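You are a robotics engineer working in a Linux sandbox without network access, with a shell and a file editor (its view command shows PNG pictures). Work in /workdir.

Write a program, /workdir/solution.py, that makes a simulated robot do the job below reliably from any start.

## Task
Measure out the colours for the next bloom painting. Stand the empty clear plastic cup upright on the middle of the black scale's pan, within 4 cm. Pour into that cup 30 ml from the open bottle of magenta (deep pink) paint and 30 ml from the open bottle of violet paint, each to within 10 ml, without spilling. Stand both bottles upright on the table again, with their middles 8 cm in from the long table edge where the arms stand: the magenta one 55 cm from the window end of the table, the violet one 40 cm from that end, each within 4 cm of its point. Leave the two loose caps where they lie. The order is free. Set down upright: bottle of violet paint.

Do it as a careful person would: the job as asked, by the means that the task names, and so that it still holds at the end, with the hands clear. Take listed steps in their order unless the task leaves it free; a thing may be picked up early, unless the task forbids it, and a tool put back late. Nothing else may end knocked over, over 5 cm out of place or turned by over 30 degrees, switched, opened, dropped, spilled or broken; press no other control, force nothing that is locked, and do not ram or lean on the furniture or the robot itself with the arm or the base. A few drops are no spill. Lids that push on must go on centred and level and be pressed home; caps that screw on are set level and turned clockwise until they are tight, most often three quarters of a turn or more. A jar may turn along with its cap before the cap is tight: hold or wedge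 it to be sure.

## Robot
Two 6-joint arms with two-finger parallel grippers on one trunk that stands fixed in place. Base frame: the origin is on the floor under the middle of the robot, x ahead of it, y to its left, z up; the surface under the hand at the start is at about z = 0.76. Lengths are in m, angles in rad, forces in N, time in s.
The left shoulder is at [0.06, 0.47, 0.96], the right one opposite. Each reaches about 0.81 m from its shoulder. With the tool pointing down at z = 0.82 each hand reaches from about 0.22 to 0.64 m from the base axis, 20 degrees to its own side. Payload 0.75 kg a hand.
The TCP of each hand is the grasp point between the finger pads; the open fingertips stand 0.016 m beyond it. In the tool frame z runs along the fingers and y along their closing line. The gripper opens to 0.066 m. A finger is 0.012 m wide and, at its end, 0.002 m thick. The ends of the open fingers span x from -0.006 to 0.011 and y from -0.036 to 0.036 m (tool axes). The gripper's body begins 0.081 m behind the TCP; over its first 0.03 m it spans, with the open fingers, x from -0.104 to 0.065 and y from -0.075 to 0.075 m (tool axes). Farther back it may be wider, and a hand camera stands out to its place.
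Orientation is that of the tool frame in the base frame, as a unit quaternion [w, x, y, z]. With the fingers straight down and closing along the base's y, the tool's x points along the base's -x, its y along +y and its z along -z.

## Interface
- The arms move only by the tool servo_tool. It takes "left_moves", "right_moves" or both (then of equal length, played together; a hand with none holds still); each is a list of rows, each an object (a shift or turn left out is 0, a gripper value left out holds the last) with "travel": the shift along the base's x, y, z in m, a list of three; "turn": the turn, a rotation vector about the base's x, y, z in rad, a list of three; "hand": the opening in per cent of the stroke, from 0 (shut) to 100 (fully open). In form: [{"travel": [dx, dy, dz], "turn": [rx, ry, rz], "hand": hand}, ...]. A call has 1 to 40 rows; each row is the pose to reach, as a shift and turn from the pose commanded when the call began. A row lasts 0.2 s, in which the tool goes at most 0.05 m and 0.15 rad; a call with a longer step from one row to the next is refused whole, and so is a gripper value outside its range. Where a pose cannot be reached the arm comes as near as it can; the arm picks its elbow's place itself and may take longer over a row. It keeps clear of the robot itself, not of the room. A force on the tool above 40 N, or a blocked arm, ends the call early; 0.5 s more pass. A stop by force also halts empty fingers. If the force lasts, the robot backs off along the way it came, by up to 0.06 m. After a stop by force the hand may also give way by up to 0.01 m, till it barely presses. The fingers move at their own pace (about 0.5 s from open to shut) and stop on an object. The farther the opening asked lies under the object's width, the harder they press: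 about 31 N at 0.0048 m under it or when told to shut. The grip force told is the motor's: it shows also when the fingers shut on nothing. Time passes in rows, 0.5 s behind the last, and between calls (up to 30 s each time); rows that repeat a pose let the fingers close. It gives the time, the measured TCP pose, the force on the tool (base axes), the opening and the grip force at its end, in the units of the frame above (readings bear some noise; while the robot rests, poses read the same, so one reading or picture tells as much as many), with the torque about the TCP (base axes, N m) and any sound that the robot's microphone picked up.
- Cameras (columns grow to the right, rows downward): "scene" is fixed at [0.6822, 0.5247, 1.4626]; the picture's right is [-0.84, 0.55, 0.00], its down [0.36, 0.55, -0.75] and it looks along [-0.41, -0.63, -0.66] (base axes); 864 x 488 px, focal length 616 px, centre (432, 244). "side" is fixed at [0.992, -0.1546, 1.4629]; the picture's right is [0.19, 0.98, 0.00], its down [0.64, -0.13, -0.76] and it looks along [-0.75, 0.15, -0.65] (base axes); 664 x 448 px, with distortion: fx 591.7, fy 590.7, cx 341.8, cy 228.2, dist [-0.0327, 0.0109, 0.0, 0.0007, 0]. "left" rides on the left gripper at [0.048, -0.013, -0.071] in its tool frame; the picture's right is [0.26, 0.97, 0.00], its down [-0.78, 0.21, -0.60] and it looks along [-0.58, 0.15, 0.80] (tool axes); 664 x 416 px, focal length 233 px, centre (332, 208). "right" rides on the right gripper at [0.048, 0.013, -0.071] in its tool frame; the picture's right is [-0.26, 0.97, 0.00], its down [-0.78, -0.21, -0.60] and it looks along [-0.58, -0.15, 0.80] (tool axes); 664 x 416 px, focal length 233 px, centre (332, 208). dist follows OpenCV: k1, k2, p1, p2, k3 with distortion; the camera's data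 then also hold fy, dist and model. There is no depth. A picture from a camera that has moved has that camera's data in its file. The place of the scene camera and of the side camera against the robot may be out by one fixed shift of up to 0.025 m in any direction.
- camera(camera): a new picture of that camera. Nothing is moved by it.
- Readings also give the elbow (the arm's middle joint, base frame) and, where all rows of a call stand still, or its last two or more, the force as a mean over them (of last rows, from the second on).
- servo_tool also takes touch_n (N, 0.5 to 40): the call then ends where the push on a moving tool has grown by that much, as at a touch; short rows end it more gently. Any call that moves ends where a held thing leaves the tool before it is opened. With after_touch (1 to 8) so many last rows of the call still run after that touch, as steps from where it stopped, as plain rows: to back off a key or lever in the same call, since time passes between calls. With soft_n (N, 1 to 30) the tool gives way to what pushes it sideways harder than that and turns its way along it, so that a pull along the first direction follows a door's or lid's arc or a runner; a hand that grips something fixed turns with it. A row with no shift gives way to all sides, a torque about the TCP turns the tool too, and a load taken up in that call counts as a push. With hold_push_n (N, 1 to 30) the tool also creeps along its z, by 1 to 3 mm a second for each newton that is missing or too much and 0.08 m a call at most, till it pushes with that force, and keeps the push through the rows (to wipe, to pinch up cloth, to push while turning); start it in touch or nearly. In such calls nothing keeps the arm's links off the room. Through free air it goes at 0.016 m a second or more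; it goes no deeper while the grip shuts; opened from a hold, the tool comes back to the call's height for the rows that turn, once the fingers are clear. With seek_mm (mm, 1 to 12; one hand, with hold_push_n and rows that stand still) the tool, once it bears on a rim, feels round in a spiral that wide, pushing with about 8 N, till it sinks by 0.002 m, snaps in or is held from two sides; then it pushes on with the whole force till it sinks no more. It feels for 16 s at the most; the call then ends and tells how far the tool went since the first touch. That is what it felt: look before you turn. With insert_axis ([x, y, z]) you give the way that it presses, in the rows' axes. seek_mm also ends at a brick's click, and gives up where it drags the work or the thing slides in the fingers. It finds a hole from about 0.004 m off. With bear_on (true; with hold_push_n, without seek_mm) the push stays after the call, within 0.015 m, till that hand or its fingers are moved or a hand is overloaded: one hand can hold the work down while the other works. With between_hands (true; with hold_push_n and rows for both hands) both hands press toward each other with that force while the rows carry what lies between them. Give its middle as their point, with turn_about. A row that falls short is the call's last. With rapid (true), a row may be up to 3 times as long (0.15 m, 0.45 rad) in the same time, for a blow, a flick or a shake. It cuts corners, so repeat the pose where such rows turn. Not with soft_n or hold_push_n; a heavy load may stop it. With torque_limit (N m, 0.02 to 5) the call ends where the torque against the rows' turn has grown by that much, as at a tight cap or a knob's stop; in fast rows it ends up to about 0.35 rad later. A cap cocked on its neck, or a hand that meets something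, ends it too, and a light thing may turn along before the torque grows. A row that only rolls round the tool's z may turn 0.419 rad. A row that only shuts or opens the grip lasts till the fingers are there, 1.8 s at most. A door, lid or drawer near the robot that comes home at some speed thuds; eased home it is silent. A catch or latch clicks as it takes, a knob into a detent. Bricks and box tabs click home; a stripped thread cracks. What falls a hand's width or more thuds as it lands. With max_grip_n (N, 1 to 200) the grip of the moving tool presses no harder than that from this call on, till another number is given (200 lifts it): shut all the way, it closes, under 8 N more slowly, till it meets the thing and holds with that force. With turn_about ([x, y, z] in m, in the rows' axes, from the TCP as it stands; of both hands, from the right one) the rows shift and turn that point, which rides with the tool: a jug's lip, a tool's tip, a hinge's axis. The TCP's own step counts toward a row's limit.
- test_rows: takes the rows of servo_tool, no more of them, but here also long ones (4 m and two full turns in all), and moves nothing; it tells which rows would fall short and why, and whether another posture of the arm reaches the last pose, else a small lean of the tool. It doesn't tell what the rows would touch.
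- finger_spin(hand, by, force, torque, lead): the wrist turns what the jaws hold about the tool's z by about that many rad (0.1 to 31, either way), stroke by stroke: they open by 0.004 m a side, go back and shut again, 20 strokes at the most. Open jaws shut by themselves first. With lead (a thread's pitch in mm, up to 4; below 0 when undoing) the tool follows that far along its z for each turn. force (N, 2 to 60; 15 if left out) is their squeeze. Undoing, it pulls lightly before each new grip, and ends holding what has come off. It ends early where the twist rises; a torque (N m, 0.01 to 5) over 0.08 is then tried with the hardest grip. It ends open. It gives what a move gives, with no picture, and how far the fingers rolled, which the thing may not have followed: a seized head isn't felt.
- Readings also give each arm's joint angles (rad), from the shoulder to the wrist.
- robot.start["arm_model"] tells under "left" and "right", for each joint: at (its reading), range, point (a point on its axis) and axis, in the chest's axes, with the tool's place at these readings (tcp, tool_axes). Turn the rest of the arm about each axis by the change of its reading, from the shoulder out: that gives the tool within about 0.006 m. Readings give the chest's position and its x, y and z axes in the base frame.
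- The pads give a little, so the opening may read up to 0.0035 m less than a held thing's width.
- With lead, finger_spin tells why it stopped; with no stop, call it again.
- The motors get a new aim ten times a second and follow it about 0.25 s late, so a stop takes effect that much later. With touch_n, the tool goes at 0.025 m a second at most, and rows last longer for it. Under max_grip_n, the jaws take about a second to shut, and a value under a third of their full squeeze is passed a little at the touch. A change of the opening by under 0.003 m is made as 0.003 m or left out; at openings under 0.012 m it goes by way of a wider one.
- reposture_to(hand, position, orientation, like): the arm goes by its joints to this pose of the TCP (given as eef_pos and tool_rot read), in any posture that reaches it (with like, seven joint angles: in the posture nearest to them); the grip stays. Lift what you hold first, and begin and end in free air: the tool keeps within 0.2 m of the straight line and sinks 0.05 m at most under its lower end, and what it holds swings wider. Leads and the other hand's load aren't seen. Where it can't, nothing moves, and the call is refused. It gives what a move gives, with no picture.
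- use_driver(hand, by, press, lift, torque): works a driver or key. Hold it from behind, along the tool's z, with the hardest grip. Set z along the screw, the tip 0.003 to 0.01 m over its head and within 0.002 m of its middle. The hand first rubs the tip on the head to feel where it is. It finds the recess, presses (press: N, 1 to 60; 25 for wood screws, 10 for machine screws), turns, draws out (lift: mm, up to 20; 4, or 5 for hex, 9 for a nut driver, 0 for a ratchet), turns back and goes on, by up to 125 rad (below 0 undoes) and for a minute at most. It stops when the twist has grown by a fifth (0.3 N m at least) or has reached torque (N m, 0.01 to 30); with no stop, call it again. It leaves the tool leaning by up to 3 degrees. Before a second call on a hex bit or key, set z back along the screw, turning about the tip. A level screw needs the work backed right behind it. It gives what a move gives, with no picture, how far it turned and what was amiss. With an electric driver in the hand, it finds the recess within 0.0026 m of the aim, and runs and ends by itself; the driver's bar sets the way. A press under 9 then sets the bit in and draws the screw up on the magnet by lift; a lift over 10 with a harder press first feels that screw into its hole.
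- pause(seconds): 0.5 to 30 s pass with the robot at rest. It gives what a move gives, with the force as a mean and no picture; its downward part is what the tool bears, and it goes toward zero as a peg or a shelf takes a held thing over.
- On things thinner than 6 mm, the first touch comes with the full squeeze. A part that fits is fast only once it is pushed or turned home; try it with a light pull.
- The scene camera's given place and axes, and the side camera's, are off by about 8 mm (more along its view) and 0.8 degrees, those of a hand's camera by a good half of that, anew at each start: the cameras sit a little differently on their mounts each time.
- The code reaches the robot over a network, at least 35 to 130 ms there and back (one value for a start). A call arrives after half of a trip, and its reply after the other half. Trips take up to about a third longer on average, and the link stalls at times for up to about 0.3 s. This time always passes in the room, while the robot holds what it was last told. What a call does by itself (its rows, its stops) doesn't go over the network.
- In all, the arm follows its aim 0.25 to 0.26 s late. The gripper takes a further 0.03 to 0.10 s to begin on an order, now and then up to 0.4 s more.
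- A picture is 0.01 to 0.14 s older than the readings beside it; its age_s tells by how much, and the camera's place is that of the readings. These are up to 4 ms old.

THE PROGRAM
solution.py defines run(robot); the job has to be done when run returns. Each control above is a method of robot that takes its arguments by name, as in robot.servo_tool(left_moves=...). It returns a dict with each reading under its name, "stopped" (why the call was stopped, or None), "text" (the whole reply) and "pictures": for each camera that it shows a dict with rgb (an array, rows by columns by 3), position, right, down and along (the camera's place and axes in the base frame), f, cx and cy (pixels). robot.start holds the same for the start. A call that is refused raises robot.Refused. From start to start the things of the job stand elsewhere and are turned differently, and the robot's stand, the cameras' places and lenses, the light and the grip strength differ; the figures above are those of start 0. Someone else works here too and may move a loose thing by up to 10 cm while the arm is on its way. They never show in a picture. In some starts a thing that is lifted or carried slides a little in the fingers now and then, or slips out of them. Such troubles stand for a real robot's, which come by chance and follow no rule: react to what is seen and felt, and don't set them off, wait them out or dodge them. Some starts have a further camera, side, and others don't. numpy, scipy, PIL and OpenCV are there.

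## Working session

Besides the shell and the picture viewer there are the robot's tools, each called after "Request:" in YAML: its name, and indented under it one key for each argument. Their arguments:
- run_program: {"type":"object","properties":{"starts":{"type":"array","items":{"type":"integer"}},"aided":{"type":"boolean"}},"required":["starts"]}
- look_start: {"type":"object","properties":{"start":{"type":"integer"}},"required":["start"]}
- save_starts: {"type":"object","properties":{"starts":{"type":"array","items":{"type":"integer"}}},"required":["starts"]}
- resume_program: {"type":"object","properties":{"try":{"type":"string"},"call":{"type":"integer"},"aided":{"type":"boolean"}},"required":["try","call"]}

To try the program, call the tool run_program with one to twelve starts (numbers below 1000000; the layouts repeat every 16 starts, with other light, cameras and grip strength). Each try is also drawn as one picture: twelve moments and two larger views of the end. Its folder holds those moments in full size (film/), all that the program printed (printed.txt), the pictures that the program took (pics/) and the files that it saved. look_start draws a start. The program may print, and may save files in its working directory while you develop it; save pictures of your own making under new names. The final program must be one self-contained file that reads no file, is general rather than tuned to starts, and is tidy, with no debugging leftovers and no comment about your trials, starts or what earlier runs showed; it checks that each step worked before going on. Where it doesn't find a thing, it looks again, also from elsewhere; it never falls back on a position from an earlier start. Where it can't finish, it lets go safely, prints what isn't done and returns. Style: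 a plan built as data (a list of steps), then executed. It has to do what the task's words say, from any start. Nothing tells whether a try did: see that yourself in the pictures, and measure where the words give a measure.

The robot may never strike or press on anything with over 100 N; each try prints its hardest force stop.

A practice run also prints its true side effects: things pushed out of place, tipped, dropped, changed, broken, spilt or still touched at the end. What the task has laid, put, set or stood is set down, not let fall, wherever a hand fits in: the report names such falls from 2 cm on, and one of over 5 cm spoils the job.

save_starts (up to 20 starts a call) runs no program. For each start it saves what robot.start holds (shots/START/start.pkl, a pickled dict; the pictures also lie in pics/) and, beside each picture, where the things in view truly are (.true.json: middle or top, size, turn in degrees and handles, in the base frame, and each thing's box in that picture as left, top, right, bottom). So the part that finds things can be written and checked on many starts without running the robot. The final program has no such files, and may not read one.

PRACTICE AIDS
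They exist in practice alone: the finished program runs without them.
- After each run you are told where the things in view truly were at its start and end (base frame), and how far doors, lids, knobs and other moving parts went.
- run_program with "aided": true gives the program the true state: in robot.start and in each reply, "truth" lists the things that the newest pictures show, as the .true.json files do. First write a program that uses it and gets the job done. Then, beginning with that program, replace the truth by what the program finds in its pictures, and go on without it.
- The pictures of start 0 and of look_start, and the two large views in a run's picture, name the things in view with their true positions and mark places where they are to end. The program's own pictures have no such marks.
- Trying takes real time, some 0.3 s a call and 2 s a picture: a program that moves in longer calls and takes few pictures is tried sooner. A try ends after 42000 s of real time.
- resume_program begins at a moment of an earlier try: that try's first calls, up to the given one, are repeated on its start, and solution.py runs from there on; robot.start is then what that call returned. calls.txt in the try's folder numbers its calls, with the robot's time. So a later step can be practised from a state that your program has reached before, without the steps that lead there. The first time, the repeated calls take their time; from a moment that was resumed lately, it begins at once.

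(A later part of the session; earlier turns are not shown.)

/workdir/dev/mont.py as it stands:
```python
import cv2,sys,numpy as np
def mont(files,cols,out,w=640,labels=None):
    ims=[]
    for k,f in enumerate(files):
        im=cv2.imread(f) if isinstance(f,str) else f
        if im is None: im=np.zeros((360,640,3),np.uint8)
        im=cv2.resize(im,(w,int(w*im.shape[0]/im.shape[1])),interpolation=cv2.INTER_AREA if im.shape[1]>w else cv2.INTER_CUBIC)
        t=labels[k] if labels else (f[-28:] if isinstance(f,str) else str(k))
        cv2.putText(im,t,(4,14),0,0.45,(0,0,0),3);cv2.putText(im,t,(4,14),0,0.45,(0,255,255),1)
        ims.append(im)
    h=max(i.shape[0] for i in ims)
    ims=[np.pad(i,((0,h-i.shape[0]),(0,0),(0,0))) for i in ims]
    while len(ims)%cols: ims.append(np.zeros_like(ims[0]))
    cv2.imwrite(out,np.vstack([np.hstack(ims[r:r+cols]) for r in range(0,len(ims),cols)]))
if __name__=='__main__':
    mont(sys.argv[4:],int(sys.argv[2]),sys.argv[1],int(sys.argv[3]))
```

```bash
cd /workdir; cat src/p2.py
```

```text
# ------------------------------------------------------------------- vision


class View:
    """One picture as a pinhole camera, with the layers in which outlines are sought."""

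    def __init__(self, name, picture):
        self.name = name
        self.blockers, self.covers = np.zeros((0, 4)), []      # spheres in the room, polygons in the picture
        self.tool = None                                       # where the hand was, for a hand's camera
        axes = np.column_stack([picture[k] for k in ("right", "down", "along")])
        self.pose = Pose(np.array(picture["position"], float), Rotation.from_matrix(axes).as_matrix())
        self.focal = np.array([picture["f"], picture.get("fy") or picture["f"]], float)
        self.centre = np.array([picture["cx"], picture["cy"]], float) - 0.5
        rgb = np.ascontiguousarray(picture["rgb"])
        if picture.get("dist") is not None:
            K = np.array([[self.focal[0], 0, self.centre[0]], [0, self.focal[1], self.centre[1]], [0, 0, 1]])
            maps = cv2.initUndistortRectifyMap(K, np.array(picture["dist"], float), None, K, rgb.shape[1::-1], cv2.CV_32FC1)
            rgb = cv2.remap(rgb, *maps, cv2.INTER_LINEAR, borderMode=cv2.BORDER_REPLICATE)
        self.rgb, self.size, self._layers = rgb, np.array(rgb.shape[1::-1]), {}

    def white(self):
        """The colour of the table and walls in this picture."""
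        px = self.rgb[::4, ::4].reshape(-1, 3).astype(np.float32) + 1
        high, low = px.max(1), px.min(1)
        pale = px[(low > 0.7 * high) & (high < 252)]
        pale = pale if len(pale) > 50 else px
        level = pale.sum(1)
        return np.median(pale[level >= np.percentile(level, 80)], axis=0)

    def layer(self, name):
        if name not in self._layers:
            r, g, b = cv2.split(self.rgb.astype(np.float32) / self.white())
            if name == "grey":
                image = (r + g + b) / 3
            elif name == "pale":
                image = np.maximum(np.minimum(np.minimum(r, g), b) - 0.4, 0)
            else:
                hue = np.degrees(np.arctan2(cv2.blur(b - g, (3, 3)), cv2.blur(r - g, (3, 3))))
                image = np.maximum(b - g, 0) * np.interp(hue, PAINT_HUES[name], [0, 1, 1, 0]).astype(np.float32)
            self._layers[name] = image
        return self._layers[name]

    def project(self, points):
        c = (points - self.pose.p) @ self.pose.R
        return c[..., :2] / np.maximum(c[..., 2:], 1e-3) * self.focal + self.centre

    def shows(self, pixels, border=3):
        return ((pixels >= border) & (pixels <= self.size - 1 - border)).all(-1)

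    def sample(self, layer, pixels):
        flat = np.clip(pixels, -1, 2000).astype(np.float32).reshape(-1, pixels.shape[-2], 2)
        values = cv2.remap(self.layer(layer), flat, None, cv2.INTER_LINEAR, borderMode=cv2.BORDER_REPLICATE)
        return values.reshape(pixels.shape[:-1])

    def hidden(self, points):
        """Which points lie behind the robot's plate, an arm or the camera's own fingers."""
        eye = self.pose.p
        share = (PLATFORM_TOP - eye[2]) / np.minimum(points[:, 2] - eye[2], -1e-6)
        behind = (share > 0) & (share < 1) & (eye[0] + share * (points[:, 0] - eye[0]) < PLATFORM_FRONT + 0.02)
        for polygon in self.covers:
            behind |= depth_inside(polygon, self.project(points)) > 0
        return behind | (sight_gaps(eye, points, self.blockers) < 0)


def convex_outline(pixels):
    return pixels[cv2.convexHull(pixels.astype(np.float32), returnPoints=False)[:, 0]]


def depth_inside(polygon, pixels):
    """How far the pixels lie inside a convex polygon; negative outside."""
    normals = unit(np.roll(polygon, -1, axis=0) - polygon)[:, ::-1] * [1, -1]
    return ((polygon * normals).sum(1) - pixels @ normals.T).min(-1)


def sight_gaps(eye, points, spheres):
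    """By how much the lines of sight from one eye or many to the points miss the spheres."""
    rays, to_centres = points - eye[..., None, :], spheres[:, :3] - eye[..., None, :]
    along = unit(rays) @ np.swapaxes(to_centres, -1, -2)
    miss = np.sqrt(np.maximum((to_centres ** 2).sum(-1)[..., None, :] - along ** 2, 0)) - spheres[:, 3]
    between = (along > 0) & (along < np.linalg.norm(rays, axis=-1)[..., None])
    return np.where(between, miss, 1.0).min(-1, initial=1.0)


CELL = 0.04                                          # the side of the squares in which the table is searched
PAINT_HUES = {"magenta": (7, 14, 38, 46), "violet": (38, 48, 84, 96)}   # degrees in the (R - G, B - G) plane

# A part is a convex body or, if open, a line with its inside on the left. Its outline shows in one layer:
# sign 1 where the inside is higher there, -1 where it is lower; contrast is a plain step. Sign 0 is for
# clear plastic, which dims a pale ground, though never to black, and greys a dark one.
Part = namedtuple("Part", "points layer sign contrast count closed", defaults=(True,))
Outline = namedtuple("Outline", "part points normals")
Sighting = namedtuple("Sighting", "view name pose points pixels normals score")


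def rings(profile):
    angles = np.linspace(0, 2 * math.pi, 36, endpoint=False)
    return np.array([[r * math.cos(a), r * math.sin(a), z] for r, z in profile for a in angles])


def slab(length, width, corner, heights, centre=(0, 0)):
    arc = rings([(corner, z) for z in heights])
    reach = np.array([length / 2 - corner, width / 2 - corner, 0])
    return arc + np.where(arc >= 0, reach, -reach) + [centre[0], centre[1], 0]


def bottle_shape(colour):
    body = rings([(0.0235, 0), (BOTTLE_RADIUS, 0.003), (BOTTLE_RADIUS, 0.112), (0.0225, 0.1185), (0.0135, 0.128)])
    neck = rings([(0.012, 0.128), (0.012, BOTTLE_HEIGHT)])
    return [Part(body, colour, 1, 0.07, 56), Part(neck, colour, 1, 0.07, 20)]


SHAPES = {
    "magenta": bottle_shape("magenta"),
    "violet": bottle_shape("violet"),
    "cup": [Part(rings([(CUP_FOOT, 0), (CUP_RIM, CUP_HEIGHT)]), "grey", 0, 0.07, 64)],
    "scale": [Part(slab(*SCALE_SIZE[:2], 0.02, (0.004, SCALE_SIZE[2])), "grey", -1, 0.2, 48),
              Part(slab(*DISPLAY_SIZE, 0.0001, DISPLAY[2:], DISPLAY[:2]), "grey", 1, 0.15, 24)],
    "edge": [Part(np.array([[0, y, 0], [0, y + 0.2, 0]]), "pale", 1, 0.15, 10, False) for y in np.arange(-0.5, 0.4, 0.2)],
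}


def fingertip_shape(hand, opening):
    """The silhouettes of both fingertips in the hand's own camera."""
    parts = []
    for side in (-1, 1):
        outer = [0.0035, 0.0127, -0.022] if side == SIDE[hand] else [0.003, 0.0152, -0.022]
        front, back = np.array([0.0088, opening / 2 - 0.0007, 0.016]), np.array([-0.0021, opening / 2, 0.016])
        line = np.array([front + outer, front, back, back + [-0.0065, 0, -0.035]]) * [1, side, 1]
        parts.append(Part(line[::-side], "grey", -1, 0.15, 36, False))
    return parts


def outlines(view, parts, pose):
    """Evenly spread points on the silhouette of each part, with their outward normals in the picture."""
    found, hulls = [], []
    for part in parts:
        world = placed(pose, part.points)
        if ((world - view.pose.p) @ view.pose.R[:, 2]).min() < 0.015:
            continue
        pixels = view.project(world)
        order = np.arange(len(pixels))
        if part.closed:
            order = cv2.convexHull(pixels.astype(np.float32), returnPoints=False)[:, 0]
            order = np.append(order, order[0])
        steps = np.diff(pixels[order], axis=0)
        run = np.concatenate([[0], np.cumsum(np.linalg.norm(steps, axis=1) + 1e-9)])
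        at = np.interp((np.arange(part.count) + 0.5) / part.count * run[-1], run, np.arange(len(run)))
        i = at.astype(int)
        points = part.points[order[i]] + (at - i)[:, None] * (part.points[order[i + 1]] - part.points[order[i]])
        found.append(Outline(part, points, unit(steps[i])[:, ::-1] * [1, -1]))
        hulls.append(pixels[order[:-1]])
    visible = []
    for own, (part, points, normals) in enumerate(found):
        world = placed(pose, points)
        keep = ~view.hidden(world)
        for other, hull in enumerate(hulls):
            if other != own and part.closed and found[other].part.sign == part.sign:
                keep &= depth_inside(hull, view.project(world)) < -1
        if keep.any():
            visible.append(Outline(part, points[keep], normals[keep]))
    return visible


def step_strength(part, inside, outside):
    step = (inside - outside) / part.contrast
    if part.sign:
        return step * part.sign
    step = np.where(outside > 0.55, -step, np.where(outside < 0.25, step, np.abs(step)))
    return step * np.clip((inside / np.maximum(outside, 0.01) - 0.35) / 0.1, 0, 1)


def outline_scores(view, parts, pose, shifts, gap=2.0):
    """How much of the outline shows (0 to 1) when the thing is shifted by each of the shifts."""
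    total, count = np.zeros(len(shifts)), np.zeros(len(shifts))
    for part, points, normals in outlines(view, parts, pose):
        pixels = view.project(placed(pose, points) + shifts[:, None])
        seen = view.shows(pixels)
        inside, outside, before, after = (view.sample(part.layer, pixels + gap * way)
                                          for way in (-normals, normals, normals[:, ::-1] * [1, -1], normals[:, ::-1] * [-1, 1]))
        strength = step_strength(part, inside, outside) - 0.5 * np.maximum(np.abs(before - after) / part.contrast - 0.6, 0)
        total += (np.clip(strength, -0.5, 1) * seen).sum(1)
        count += seen.sum(1)
    return total / np.maximum(count, 0.6 * sum(part.count for part in parts))


def edge_matches(view, parts, pose, reach):
    """For the outline's points, the nearest clear edge within reach pixels: points, pixels and normals."""
    matches = [(np.zeros((0, 3)), np.zeros((0, 2)), np.zeros((0, 2)))]
    offsets = np.arange(-reach - 2, reach + 2.1, 0.5)
    for part, points, normals in outlines(view, parts, pose):
        pixels = view.project(placed(pose, points))
        line = pixels[:, None] + offsets[:, None] * normals[:, None]
        across = (normals[:, ::-1] * [1, -1])[:, None]
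        profile = gaussian_filter1d(sum(view.sample(part.layer, line + k * across) for k in (-1, 0, 1)) / 3, 1.2, axis=1)
        strength = step_strength(part, profile[:, :-6], profile[:, 6:])
        middle = strength[:, 1:-1]
        peaks = (middle >= strength[:, :-2]) & (middle > strength[:, 2:]) & (middle > 0.4)
        merit = peaks * np.sqrt(np.clip(middle, 0, 4)) * np.exp(-0.5 * (offsets[4:-4] / reach) ** 2)
        best, rows = merit.argmax(1), np.arange(len(points))
        before, top, after = (strength[rows, best + k] for k in range(3))
        offset = offsets[best + 4] + 0.25 * (before - after) / np.minimum(before - 2 * top + after, -1e-6)
        edges = pixels + offset[:, None] * normals
        good = (merit.max(1) > 0) & view.shows(edges) & view.shows(pixels)
        matches.append((points[good], edges[good], normals[good]))
    return [np.concatenate(column) for column in zip(*matches)]


def doubt(xy=0.0, z=0.0, tilt=0.0, yaw=0.0):
    """Standard deviations of a pose (turn, then shift); tilt and yaw are in degrees."""
    return np.maximum([math.radians(tilt), math.radians(tilt), math.radians(yaw), xy, xy, z], 1e-6)


def adjust(sightings, things, cameras=None, rounds=6, start=None):
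    """Poses of things and cameras that best explain the sightings.

    things maps names and cameras maps views to (expected pose, doubt); other views count as exact."""
    priors = {**things, **(cameras or {})}
    poses = {key: pose for key, (pose, _) in priors.items()}
    poses.update(start or {})
    slot = {key: slice(6 * k, 6 * k + 6) for k, key in enumerate(priors)}
    sigma = np.concatenate([spread for _, spread in priors.values()])
    for k in range(rounds):
        H = np.eye(len(sigma))
        g = np.concatenate([np.concatenate([turn_vector(poses[key].R @ pose.R.T), poses[key].p - pose.p])
                            for key, (pose, _) in priors.items()]) / sigma
        for s in sightings:
            thing, camera = poses[s.name], poses.get(s.view, s.view.pose)
            world = placed(thing, s.points)
            c = (world - camera.p) @ camera.R
            depth = np.maximum(c[:, 2:], 1e-3)
            error = ((c[:, :2] / depth * s.view.focal + s.view.centre - s.pixels) * s.normals).sum(1)
            pull = s.normals * s.view.focal / depth
            pull = np.column_stack([pull, -(pull * c[:, :2] / depth).sum(1)]) @ camera.R.T
            J = np.zeros((len(world), len(sigma)))
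            J[:, slot[s.name]] = np.hstack([np.cross(world - thing.p, pull), pull])
            if s.view in slot:
                J[:, slot[s.view]] = -np.hstack([np.cross(world - camera.p, pull), pull])
            J *= sigma
            weight = 0.5 / (1 + (error / (1.2 * 1.6 ** max(rounds - 3 - k, 0))) ** 2)
            H += J.T @ (J * weight[:, None])
            g += J.T @ (error * weight)
        change = -np.linalg.solve(H, g) * sigma
        for key, part in slot.items():
            poses[key] = Pose(poses[key].p + change[part][3:], turn(change[part][:3]) @ poses[key].R)
    return poses


def fit(view, name, pose, spread, reaches=(7, 4, 2.5), parts=None):
    """Settles a thing's outline on the edges in one picture."""
    parts = parts or SHAPES[name]
    prior = {name: (pose, spread)}
    for reach in reaches:
        sighting = Sighting(view, name, pose, *edge_matches(view, parts, pose, reach), 0.0)
        pose = adjust([sighting], prior, rounds=4, start={name: pose})[name]
    points, pixels, normals = edge_matches(view, parts, pose, 2)
    score = float(outline_scores(view, parts, pose, np.zeros((1, 3)), 1.5)[0])
    return Sighting(view, name, pose, points, pixels, normals, score)


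def grid(*ticks):
    return np.stack(np.meshgrid(*ticks, indexing="ij"), axis=-1).reshape(-1, len(ticks))


def ticks(half, step):
    count = int(half / step + 0.5)
    return step * np.arange(-count, count + 1)


def best_fits(view, name, hits, spread, keep):
    """Fits the best few of the hits (score, pose) and gives the sightings, best first."""
    found = []
    for score, pose in sorted(hits, key=lambda hit: -hit[0])[:keep]:
        if score > 0.12:
            reach = np.clip(0.007 * view.focal[0] / np.linalg.norm(pose.p - view.pose.p), 5, 12)
            found.append(fit(view, name, pose, spread, (reach, 0.6 * reach, 2.5)))
    return sorted(found, key=lambda sighting: -sighting.score)


def search(view, name, guesses, spread):
    """Sightings of a thing that stands within half a cell of any of the guesses."""
    hits = []
    for pose in guesses:
        if any(view.shows(view.project(placed(pose, part.points)), -20).any() for part in SHAPES[name]):
            step = ticks(CELL / 2, float(np.clip(3 * np.linalg.norm(pose.p - view.pose.p) / view.focal[0], 0.002, 0.004)))
            shifts = grid(step, step, [0])
            scores = outline_scores(view, SHAPES[name], pose, shifts)
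            hits.append((scores.max(), shifted(pose, shifts[scores.argmax()])))
    return best_fits(view, name, hits, spread, keep=6)


def track(view, name, guess, radius, spread):
    """Sightings of a thing that is within radius of the guess in any direction."""
    ray = placed(guess, SHAPES[name][0].points).mean(0) - view.pose.p
    across = unit(np.cross(view.pose.R[:, 1], ray))
    pixel = np.linalg.norm(ray) / view.focal[0]
    step = ticks(radius, max(2.5 * pixel, radius / 12))
    sideways = grid(step, step) @ np.array([across, np.cross(unit(ray), across)])
    hits = []
    for depth in ticks(radius, 0.07 * np.linalg.norm(ray)):
        shifts = sideways + depth * unit(ray)
        scores = outline_scores(view, SHAPES[name], guess, shifts, 0.8 * (step[1] - step[0]) / pixel)
        hits.append((scores.max(), shifted(guess, shifts[scores.argmax()])))
    return best_fits(view, name, hits, spread, keep=2)


def cells(pose, radius):
    step = ticks(radius, CELL)
    return [shifted(pose, shift) for shift in grid(step, step, [0]) if np.linalg.norm(shift) <= radius + CELL / 2]


def end_lines(view, edge, places):
    """How clearly a dark line runs across the table at each of the places along its edge."""
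    points = placed(edge, grid(np.linspace(0.015, 0.15, 12), places, [0]))
    pixels = view.project(points)
    seen = view.shows(pixels) & ~view.hidden(points) & ((points - view.pose.p) @ view.pose.R[:, 2] > 0)
    grey = np.where(seen, view.sample("grey", pixels), np.nan).reshape(12, -1)
    grey = gaussian_filter1d(grey, 1, axis=1)
    valley = np.minimum(np.roll(grey, 7, axis=1), np.roll(grey, -7, axis=1)) - grey
    return np.median(np.nan_to_num(valley), axis=0)


FONT = """
 ++###+  |   +++   |  +###+  |  +###+  |    +++  | ++++++  |  +###+  |+######+ |  +###+  |  +##+   |         |
 +#####+ | +###+   | ###+##+ | ###+##+ |    ###  | ######+ | +#####+ |++++++## | ###+##+ | ###+##+ |         |
+##  +#+ |+#+##+   | ##   ## |+##   ## |   ####  | ##      | ##   ++ |     +#+ |+##   ## |+##   ## |         |
+#+   ## |   +#+   |      ## |      ## |  +#+##  |+#+      | #+      |     ##  |+#+   ## |+#+   ## | +###++#+|
+#+   ##+|   +#+   |     +## |     ##+ |  #+ ##  |+##+##+  |+#+ ++   |    ##+  | ##+ ##+ |+#+   ##+| ##+ +###|
##+   ##+|   +#+   |    +##+ |   ###+  | ##  ##  |+######+ |+######+ |    ##   | +#####  | ##  +##+| ##   +##|
##+   ##+|   +#+   |   +##+  |   +###+ |+#   ##  | +    ## |+##   ## |   ##+   | ##+ +#+ | +######+|+##    ##|
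+#+   ##+|   +#+   |  +##    |      ## |##   ##+ |      ## |+#+   ##+|   ##    |+#+   ## |   ++ ## |+##    ##|
+##   ## |   +#+   | +##     |++    ##+|########+|      ## | ##   ## |  +#+    |##+   ##+|      ## | ##   +##|
 ##++##+ |   +#+   | ##+     |+##  +## |     ##+ |+#+  +## | ##+  ## |  ##+    |+#+   ## | #+  +#+ | ##+  +##|
 +#####+ |+####### |+#######+| ######+ |     ##  | ######  | +#####+ |  ##+    | ######+ | +####+  | +###+###|
  ++++   | +++++++ |++++++++ |  +++++  |     ++  |  ++++   |   ++++  |  ++     |  +++++  |  ++++   |      +##|
"""
FONT_DOT, FONT_TOP = 0.00131, 0.0098                 # a dot's size, and how far the text rises over the display's middle


@lru_cache
def display_texts():
    """The display's look for each weight in grams at several blurs, as vectors to correlate with."""
    dots = np.array([[max(" +#".find(c), 0) / 2 for c in line] for line in FONT.strip("\n").split("\n")], np.float32)
    glyphs = [np.kron(dots[:, k:k + 9], np.ones((2, 2))) for k in range(0, dots.shape[1], 10)]
    texts = []
    for grams in range(150):
        text = np.hstack([glyphs[int(digit)] for digit in str(grams)] + [np.zeros((24, 10)), glyphs[10]])
        text = np.pad(text, ((0, 0), ((84 - text.shape[1]) // 2,) * 2))
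        texts.append([cv2.GaussianBlur(text, (0, 0), blur, borderType=cv2.BORDER_CONSTANT).ravel() for blur in (1.2, 2, 3)])
    return unit(np.array(texts) - np.mean(texts, axis=-1, keepdims=True)).astype(np.float32)


def read_display(view, scale):
    """How well each whole number of grams matches the display (-1 to 1)."""
    scale = fit(view, "scale", scale, doubt(0.004, 0.003, 1, 1), (4, 2), SHAPES["scale"][1:]).pose
    rows, columns = FONT_TOP - (np.arange(30) - 2.5) * FONT_DOT / 2, (44.5 - np.arange(90)) * FONT_DOT / 2
    patch = view.sample("grey", view.project(placed(scale, DISPLAY + grid(rows, columns, [0])))).reshape(30, 90)
    ink = 1 - patch / np.maximum(cv2.blur(cv2.dilate(patch, np.ones((11, 11))), (9, 9)), 0.05)
    windows = sliding_window_view(ink, (24, 84)).reshape(-1, 24 * 84)
    return (display_texts() @ unit(windows - windows.mean(1, keepdims=True)).T).max(axis=(1, 2))
```

```bash
cd /workdir; cat src/p3.py; cat dev/t10.py; cat dev/common.py
```

```text
# ------------------------------------------------------------------ the map

SURE = {"scale": 0.5, "cup": 0.55, "magenta": 0.42, "violet": 0.42, "edge": 0.45}     # least share of an outline that shows
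WORK_AREA = grid(np.arange(0.22, 0.6, CELL), np.arange(-0.46, 0.56, CELL))
END_GAP = 0.01                                       # the dark line lies this far past the table's end, at the wall
HAND_DOUBT = doubt(0.008, 0.008, 2.5, 2.5)           # of a hand, against its readings
FIXED_DOUBT, TRUED_DOUBT = doubt(0.018, 0.018, 0.8, 0.8), doubt(0.002, 0.002, 0.1, 0.1)


class Eyes:
    """The cameras, and the map of where the things are."""

    def __init__(self, robot, arms):
        self.robot, self.arms = robot, arms
        self.fixed = [camera for camera in robot.start["pictures"] if camera not in SIDE]
        self.where, self.trued, self.corner = {}, {}, None
        self.mount, self.mount_errors = {}, {hand: [] for hand in SIDE}

    def view(self, camera):
        view = View(camera, self.robot.camera(camera=camera)["pictures"][camera])
        view.blockers = np.vstack([arm.spheres() for arm in self.arms.values() if arm.hand != camera])
        view.pose = self.trued.get(camera, view.pose)
        if camera in SIDE:
            arm = self.arms[camera]
            self.mount.setdefault(camera, chain(inverse(arm.pose), view.pose))
            view.tool = chain(view.pose, inverse(self.mount[camera]))
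            if arm.opening > 0.9 * FULL_OPENING and len(self.mount_errors[camera]) < 8:
                self.check_mount(view, arm)
            view.pose = chain(view.tool, self.camera_in_tool(camera))
            view.covers = [convex_outline(view.project(placed(view.tool, hull))) for hull in both_fingers(FINGER_HULL, arm.opening)]
        return view

    def check_mount(self, view, arm):
        """Notes how far the camera sits off its given place, from where it sees the open fingertips."""
        parts, step = fingertip_shape(arm.hand, arm.opening), ticks(0.012, 0.002)
        shifts = grid(step, step, step) @ view.tool.R.T
        scores = outline_scores(view, parts, view.tool, shifts, 3) - 300 * (shifts ** 2).sum(1)
        seen = fit(view, "fingers", shifted(view.tool, shifts[scores.argmax()]), doubt(0.01, 0.01), parts=parts)
        if seen.score > 0.5:
            self.mount_errors[arm.hand].append((view.tool.p - seen.pose.p) @ view.tool.R)

    def camera_in_tool(self, hand):
        return shifted(self.mount[hand], np.median(self.mount_errors[hand] or [np.zeros(3)], axis=0))

    def is_held(self, name):
        return any(arm.load == name for arm in self.arms.values())

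    def inside_scale(self, pose):
        """How far a place lies inside the scale's outline; negative outside."""
        if "scale" not in self.where:
            return -1.0
        return (np.array(SCALE_SIZE[:2]) / 2 - np.abs(chain(inverse(self.where["scale"]), pose).p[:2])).min()

    def has_room(self, name, pose):
        """Whether a cup or a bottle could stand there, beside what has been found before it."""
        if name in ("scale", "edge"):
            return True
        bottles = [self.where[other] for other in PAINTS if other in self.where and other != name and not self.is_held(other)]
        return abs(self.inside_scale(pose)) > 0.01 and all(np.linalg.norm((bottle.p - pose.p)[:2]) > 0.05 for bottle in bottles)

    def settled(self, name, pose):
        """The pose of a thing that stands at this place, on the table or on the scale."""
        height = TABLE_Z + (PAN[2] if name not in ("scale", "edge") and self.inside_scale(pose) > 0 else 0)
        return standing(*pose.p[:2], height, math.atan2(pose.R[1, 0], pose.R[0, 0]))

    def place_of(self, sighting):
        """Where the line of sight puts a thing, given what it stands on."""
        if self.is_held(sighting.name):
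            return sighting.pose
        middle = placed(sighting.pose, SHAPES[sighting.name][0].points).mean(0)
        ray, rise = middle - sighting.view.pose.p, self.settled(sighting.name, sighting.pose).p[2] - sighting.pose.p[2]
        return self.settled(sighting.name, shifted(sighting.pose, ray * rise / min(ray[2], -0.05)))

    def freedom(self, name, view=None):
        """How far a thing's pose may give way to its outline: in the map, or as one untrued camera sees it."""
        yaw = 10 if name in ("scale", "edge") else 0
        if self.is_held(name):
            return doubt(0.02, 0.02, 4, 4)
        return doubt(0.05, 0, 0, yaw) if view is None else doubt(0.03, 0.015, 3, yaw)

    def searches(self, name):
        """Ever wider sets of places at which to seek a thing."""
        if name == "edge":
            yield [standing(x, 0, yaw=yaw) for x in np.arange(0.18, 0.4, CELL) for yaw in np.radians(ticks(6, 1))]
            return
        if name in self.where:
            yield cells(self.where[name], 0.12)
        for yaw in [0] + (sorted(range(-168, 181, 12), key=abs)[1:] if name == "scale" else []):
            yield [standing(x, y, yaw=math.radians(yaw)) for x, y in WORK_AREA]

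    def agreed(self, sightings):
        """The sure sightings, one of each view, that agree best about a thing's place."""
        sure = [s for s in sightings if s.score >= SURE[s.name]]
        places = [self.place_of(s) for s in sure]
        best = []
        for centre in places:
            near = [s for s, place in zip(sure, places) if np.linalg.norm(chain(inverse(centre), place).p * self.extent(s.name)) < 0.05]
            near = list({s.view: s for s in sorted(near, key=lambda s: s.score)}.values())
            best = max(best, near, key=lambda group: sum(s.score - SURE[s.name] + 0.02 for s in group))
        return best

    @staticmethod
    def extent(name):
        return np.array([1, name != "edge", 1])

    def find(self, name, views, widely):
        found = []
        if name in self.where:
            found = self.agreed([s for view in views for s in track(view, name, self.where[name], 0.03, self.freedom(name, view))])
        for guesses in self.searches(name) if widely and not self.is_held(name) else ():
            if found:
                break
            guesses = [self.settled(name, guess) for guess in guesses]
            found = [s for view in views for s in search(view, name, guesses, self.freedom(name, view))]
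            found = self.agreed([s for s in found if self.has_room(name, self.place_of(s))])
        return found

    def locate(self, names, views, widely=True):
        """Brings the map up to date from these pictures and gives the names that were not seen."""
        cameras = {view: (view.pose, HAND_DOUBT if view.tool else TRUED_DOUBT if view.name in self.trued else FIXED_DOUBT) for view in views}
        things, sightings = {}, []

        def settle():
            poses = adjust(sightings, things, cameras, start={view: view.pose for view in views})
            self.where.update({name: poses[name] for name in things})
            for view in views:
                view.pose = poses[view]

        for name in names:
            found = self.find(name, views, widely)
            if found:
                expected = self.where[name] if self.is_held(name) else self.place_of(max(found, key=lambda s: s.score))
                things[name] = (expected, self.freedom(name))
                sightings += found
                settle()
        if things:
            closer = doubt(0.004, 0.002, 0.5, 0.5)
            sightings = [fit(view, name, self.where[name], closer, (4, 2.5)) for view in views for name in things]
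            sightings = [s for s in sightings if s.score >= SURE[s.name] - 0.1]
            settle()
        return [name for name in names if name not in {s.name for s in sightings}]

    def measure_table(self, views):
        """Finds the corner between the long edge and the window end, and keeps the fixed cameras as trued."""
        edge, places = self.where["edge"], np.arange(-0.9, -0.3, 0.002)
        lines = sum(gaussian_filter1d(np.clip(end_lines(view, edge, places), 0, 0.08), 2) for view in views)
        if lines.max() > 0.015:
            self.corner = shifted(edge, edge.R[:, 1] * (places[lines.argmax()] + END_GAP))
            self.trued = {view.name: view.pose for view in views if not view.tool}

    def seen_from_hand(self, hand, name, expected, radius):
        """A thing's pose in the tool's frame, as the hand's own camera sees it, or None."""
        view = self.view(hand)
        found = track(view, name, expected(view.tool), radius, doubt(0.02, 0.02, 5))
        return view, chain(inverse(view.tool), found[0].pose) if found and found[0].score >= SURE[name] - 0.1 else None
# offline planner test with a perfect kinematic robot
exec(open('/workdir/dev/common.py').read())
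def setq(j,h,q):
    t=forward(h,q); j.readings[h+'_joint angles']=np.insert(q,2,0); j.readings[h+'_eef_pos']=t.p; j.readings[h+'_tool_rot']=np.roll(Rotation.from_matrix(t.R).as_quat(),1)
def follow(self,path,pace=1,opening=None):
    if not np.isfinite(path).all() or np.abs(np.diff(path,axis=0)).max()>1: raise Trouble('follow')
    setq(J,self.hand,path[-1]); self.goal=path[-1]
    if opening is not None: J.readings[self.hand+'_opening']=opening*.00066
Arm.follow=follow; Arm.reposture=lambda s,q:setq(J,s.hand,q)
def grip(s,o,f=0): J.readings[s.hand+'_opening']=o*.00066 if o else (.003 if s.load=='cup' else .05)
Arm.grip=grip
Arm.touch_down=lambda s,h:s.line(shifted(s.pose,-UP*h))
class FR:
    def __init__(s,i): s.start=start(i)
def trial(i,seed=None,verbose=True):
    global J
    J=Job(FR(i)); T=truth(i); J.where.update({k:v for k,v in T.items() if k!='table'}); J.eyes.corner=T['table']; log=[]
    if seed is not None:
        r=np.random.default_rng(seed)
        for _ in range(999):
            n=r.choice(['cup','violet','magenta']); a=r.uniform(0,6.3); p=shifted(T[n],r.uniform(.04,.1)*np.array([np.cos(a),np.sin(a),0]))
            if p.p[0]>T['table'].p[0]+.03 and J.eyes.inside_scale(p)<-.04 and all(np.linalg.norm(p.p-T[m].p)>.075 for m in('cup','violet','magenta') if m!=n): break
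        J.where[n]=p; log.append(f'moved {n} {p.p[:2]}')
    for h in SIDE: J.eyes.mount[h]=chain(inverse(tool_pose(J.readings,h)),View(h,J.robot.start['pictures'][h]).pose)
    J.eyes.view=lambda c:None; J.eyes.locate=lambda *a:[]
    J.eyes.seen_from_hand=lambda h,n,e,r:(None,chain(inverse(J.arms[h].pose),e(J.arms[h].pose)))
    def dose(arm,sense,tilt): J.poured[arm.load]=30; w=J.other(arm); log.append(f'   pour q {arm.joints.round(2)} yaw {np.degrees(np.arctan2(*arm.pose.R[1::-1,2])):.0f} sense {sense} watch {(w.pose.p-J.where["cup"].p).round(2)} {w.joints.round(1)}')
    J.dose=dose
    og=J.release
    def rel(arm): log.append(f'   set {arm.load} q {arm.joints.round(2)} yaw {np.degrees(np.arctan2(*arm.pose.R[1::-1,2])):.0f} min margin {margins(arm.hand,arm.joints,J.room(arm,floor=0),.066).min():.2f}'); og(arm)
    J.release=rel
    t0=time.time()
    try:
        for a in J.arms.values(): J.retire(a)
        for a,n in make_plan(J):
            log.append(a+' '+n); getattr(J,a)(n)
            if a=='pick': arm=J.holder(n); log[-1]+=f' {arm.hand} q {arm.joints.round(2)} yaw {np.degrees(np.arctan2(*arm.pose.R[1::-1,2])):.0f} pitch {-np.degrees(np.arcsin(arm.pose.R[2,2])):.0f}'
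        for a in J.arms.values(): J.retire(a)
        if verbose: print(i,round(time.time()-t0,1),'\n  '+'\n  '.join(l for l in log if not l.startswith(('place','pour'))))
    except Trouble as e: print(i,seed,'FAIL',e,log[0],log[-1])
if __name__=='__main__':
  if sys.argv[1]=='r':
    for s in range(int(sys.argv[2]),int(sys.argv[3])): trial(s%16,s,False)
  else:
    for i in map(int,sys.argv[2:]): trial(i,None,sys.argv[1]=='v')
import pickle,json,glob,sys,time,os
sys.path.insert(0,'/workdir/dev')
for f in sorted(glob.glob('/workdir/src/p*.py')): exec(compile(open(f).read(),f,'exec'))
from mont import mont
np.set_printoptions(suppress=True,linewidth=200,precision=3)
def start(i): return pickle.load(open(f'/workdir/shots/{i}/start.pkl','rb'))
def truth(i):
    i%=16; th={}
    for k in range(i,40,16):
      for f in glob.glob(f'/workdir/shots/{k}/pics/*.true.json'):
        for t in json.load(open(f))['things']: th[t['name']]=t
    o={n:standing(*th[m]['centre'][:2]) for n,m in [('cup','mixing cup'),('scale','paint scale'),('violet','bottle of violet paint'),('magenta','bottle of magenta paint')]}
    o['table']=standing(th['front of the table']['top'][0]-0.13,-0.64); return o
def pic(path):
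    d=json.load(open(path.replace('.png','.json'))); d['rgb']=cv2.imread(path)[:,:,::-1].copy(); return d
def draw(view,sightings,k=3,crop=True,pad=15,shapes={}):
    im=cv2.resize(view.rgb[:,:,::-1],None,fx=k,fy=k,interpolation=cv2.INTER_CUBIC); allp=[]
    for s in sightings:
        for o in outlines(view,shapes.get(s.name) or SHAPES[s.name],s.pose):
            for u in view.project(placed(s.pose,o.points)):
                if abs(u).max()<3000: cv2.circle(im,tuple(((u+.5)*k).astype(int)),1,(0,255,0),-1); allp.append(u)
        for u in s.pixels: cv2.circle(im,tuple(((u+.5)*k).astype(int)),1,(0,0,255),-1)
    if crop and allp:
        a=np.clip(np.min(allp,0)-pad,0,view.size-20);b=np.clip(np.max(allp,0)+pad,20,view.size); c=(a+b)/2; h=(b-a).max()/2
        im=cv2.getRectSubPix(im,(int(2*h*k),int(2*h*k)),tuple(c*k))
    return im
```

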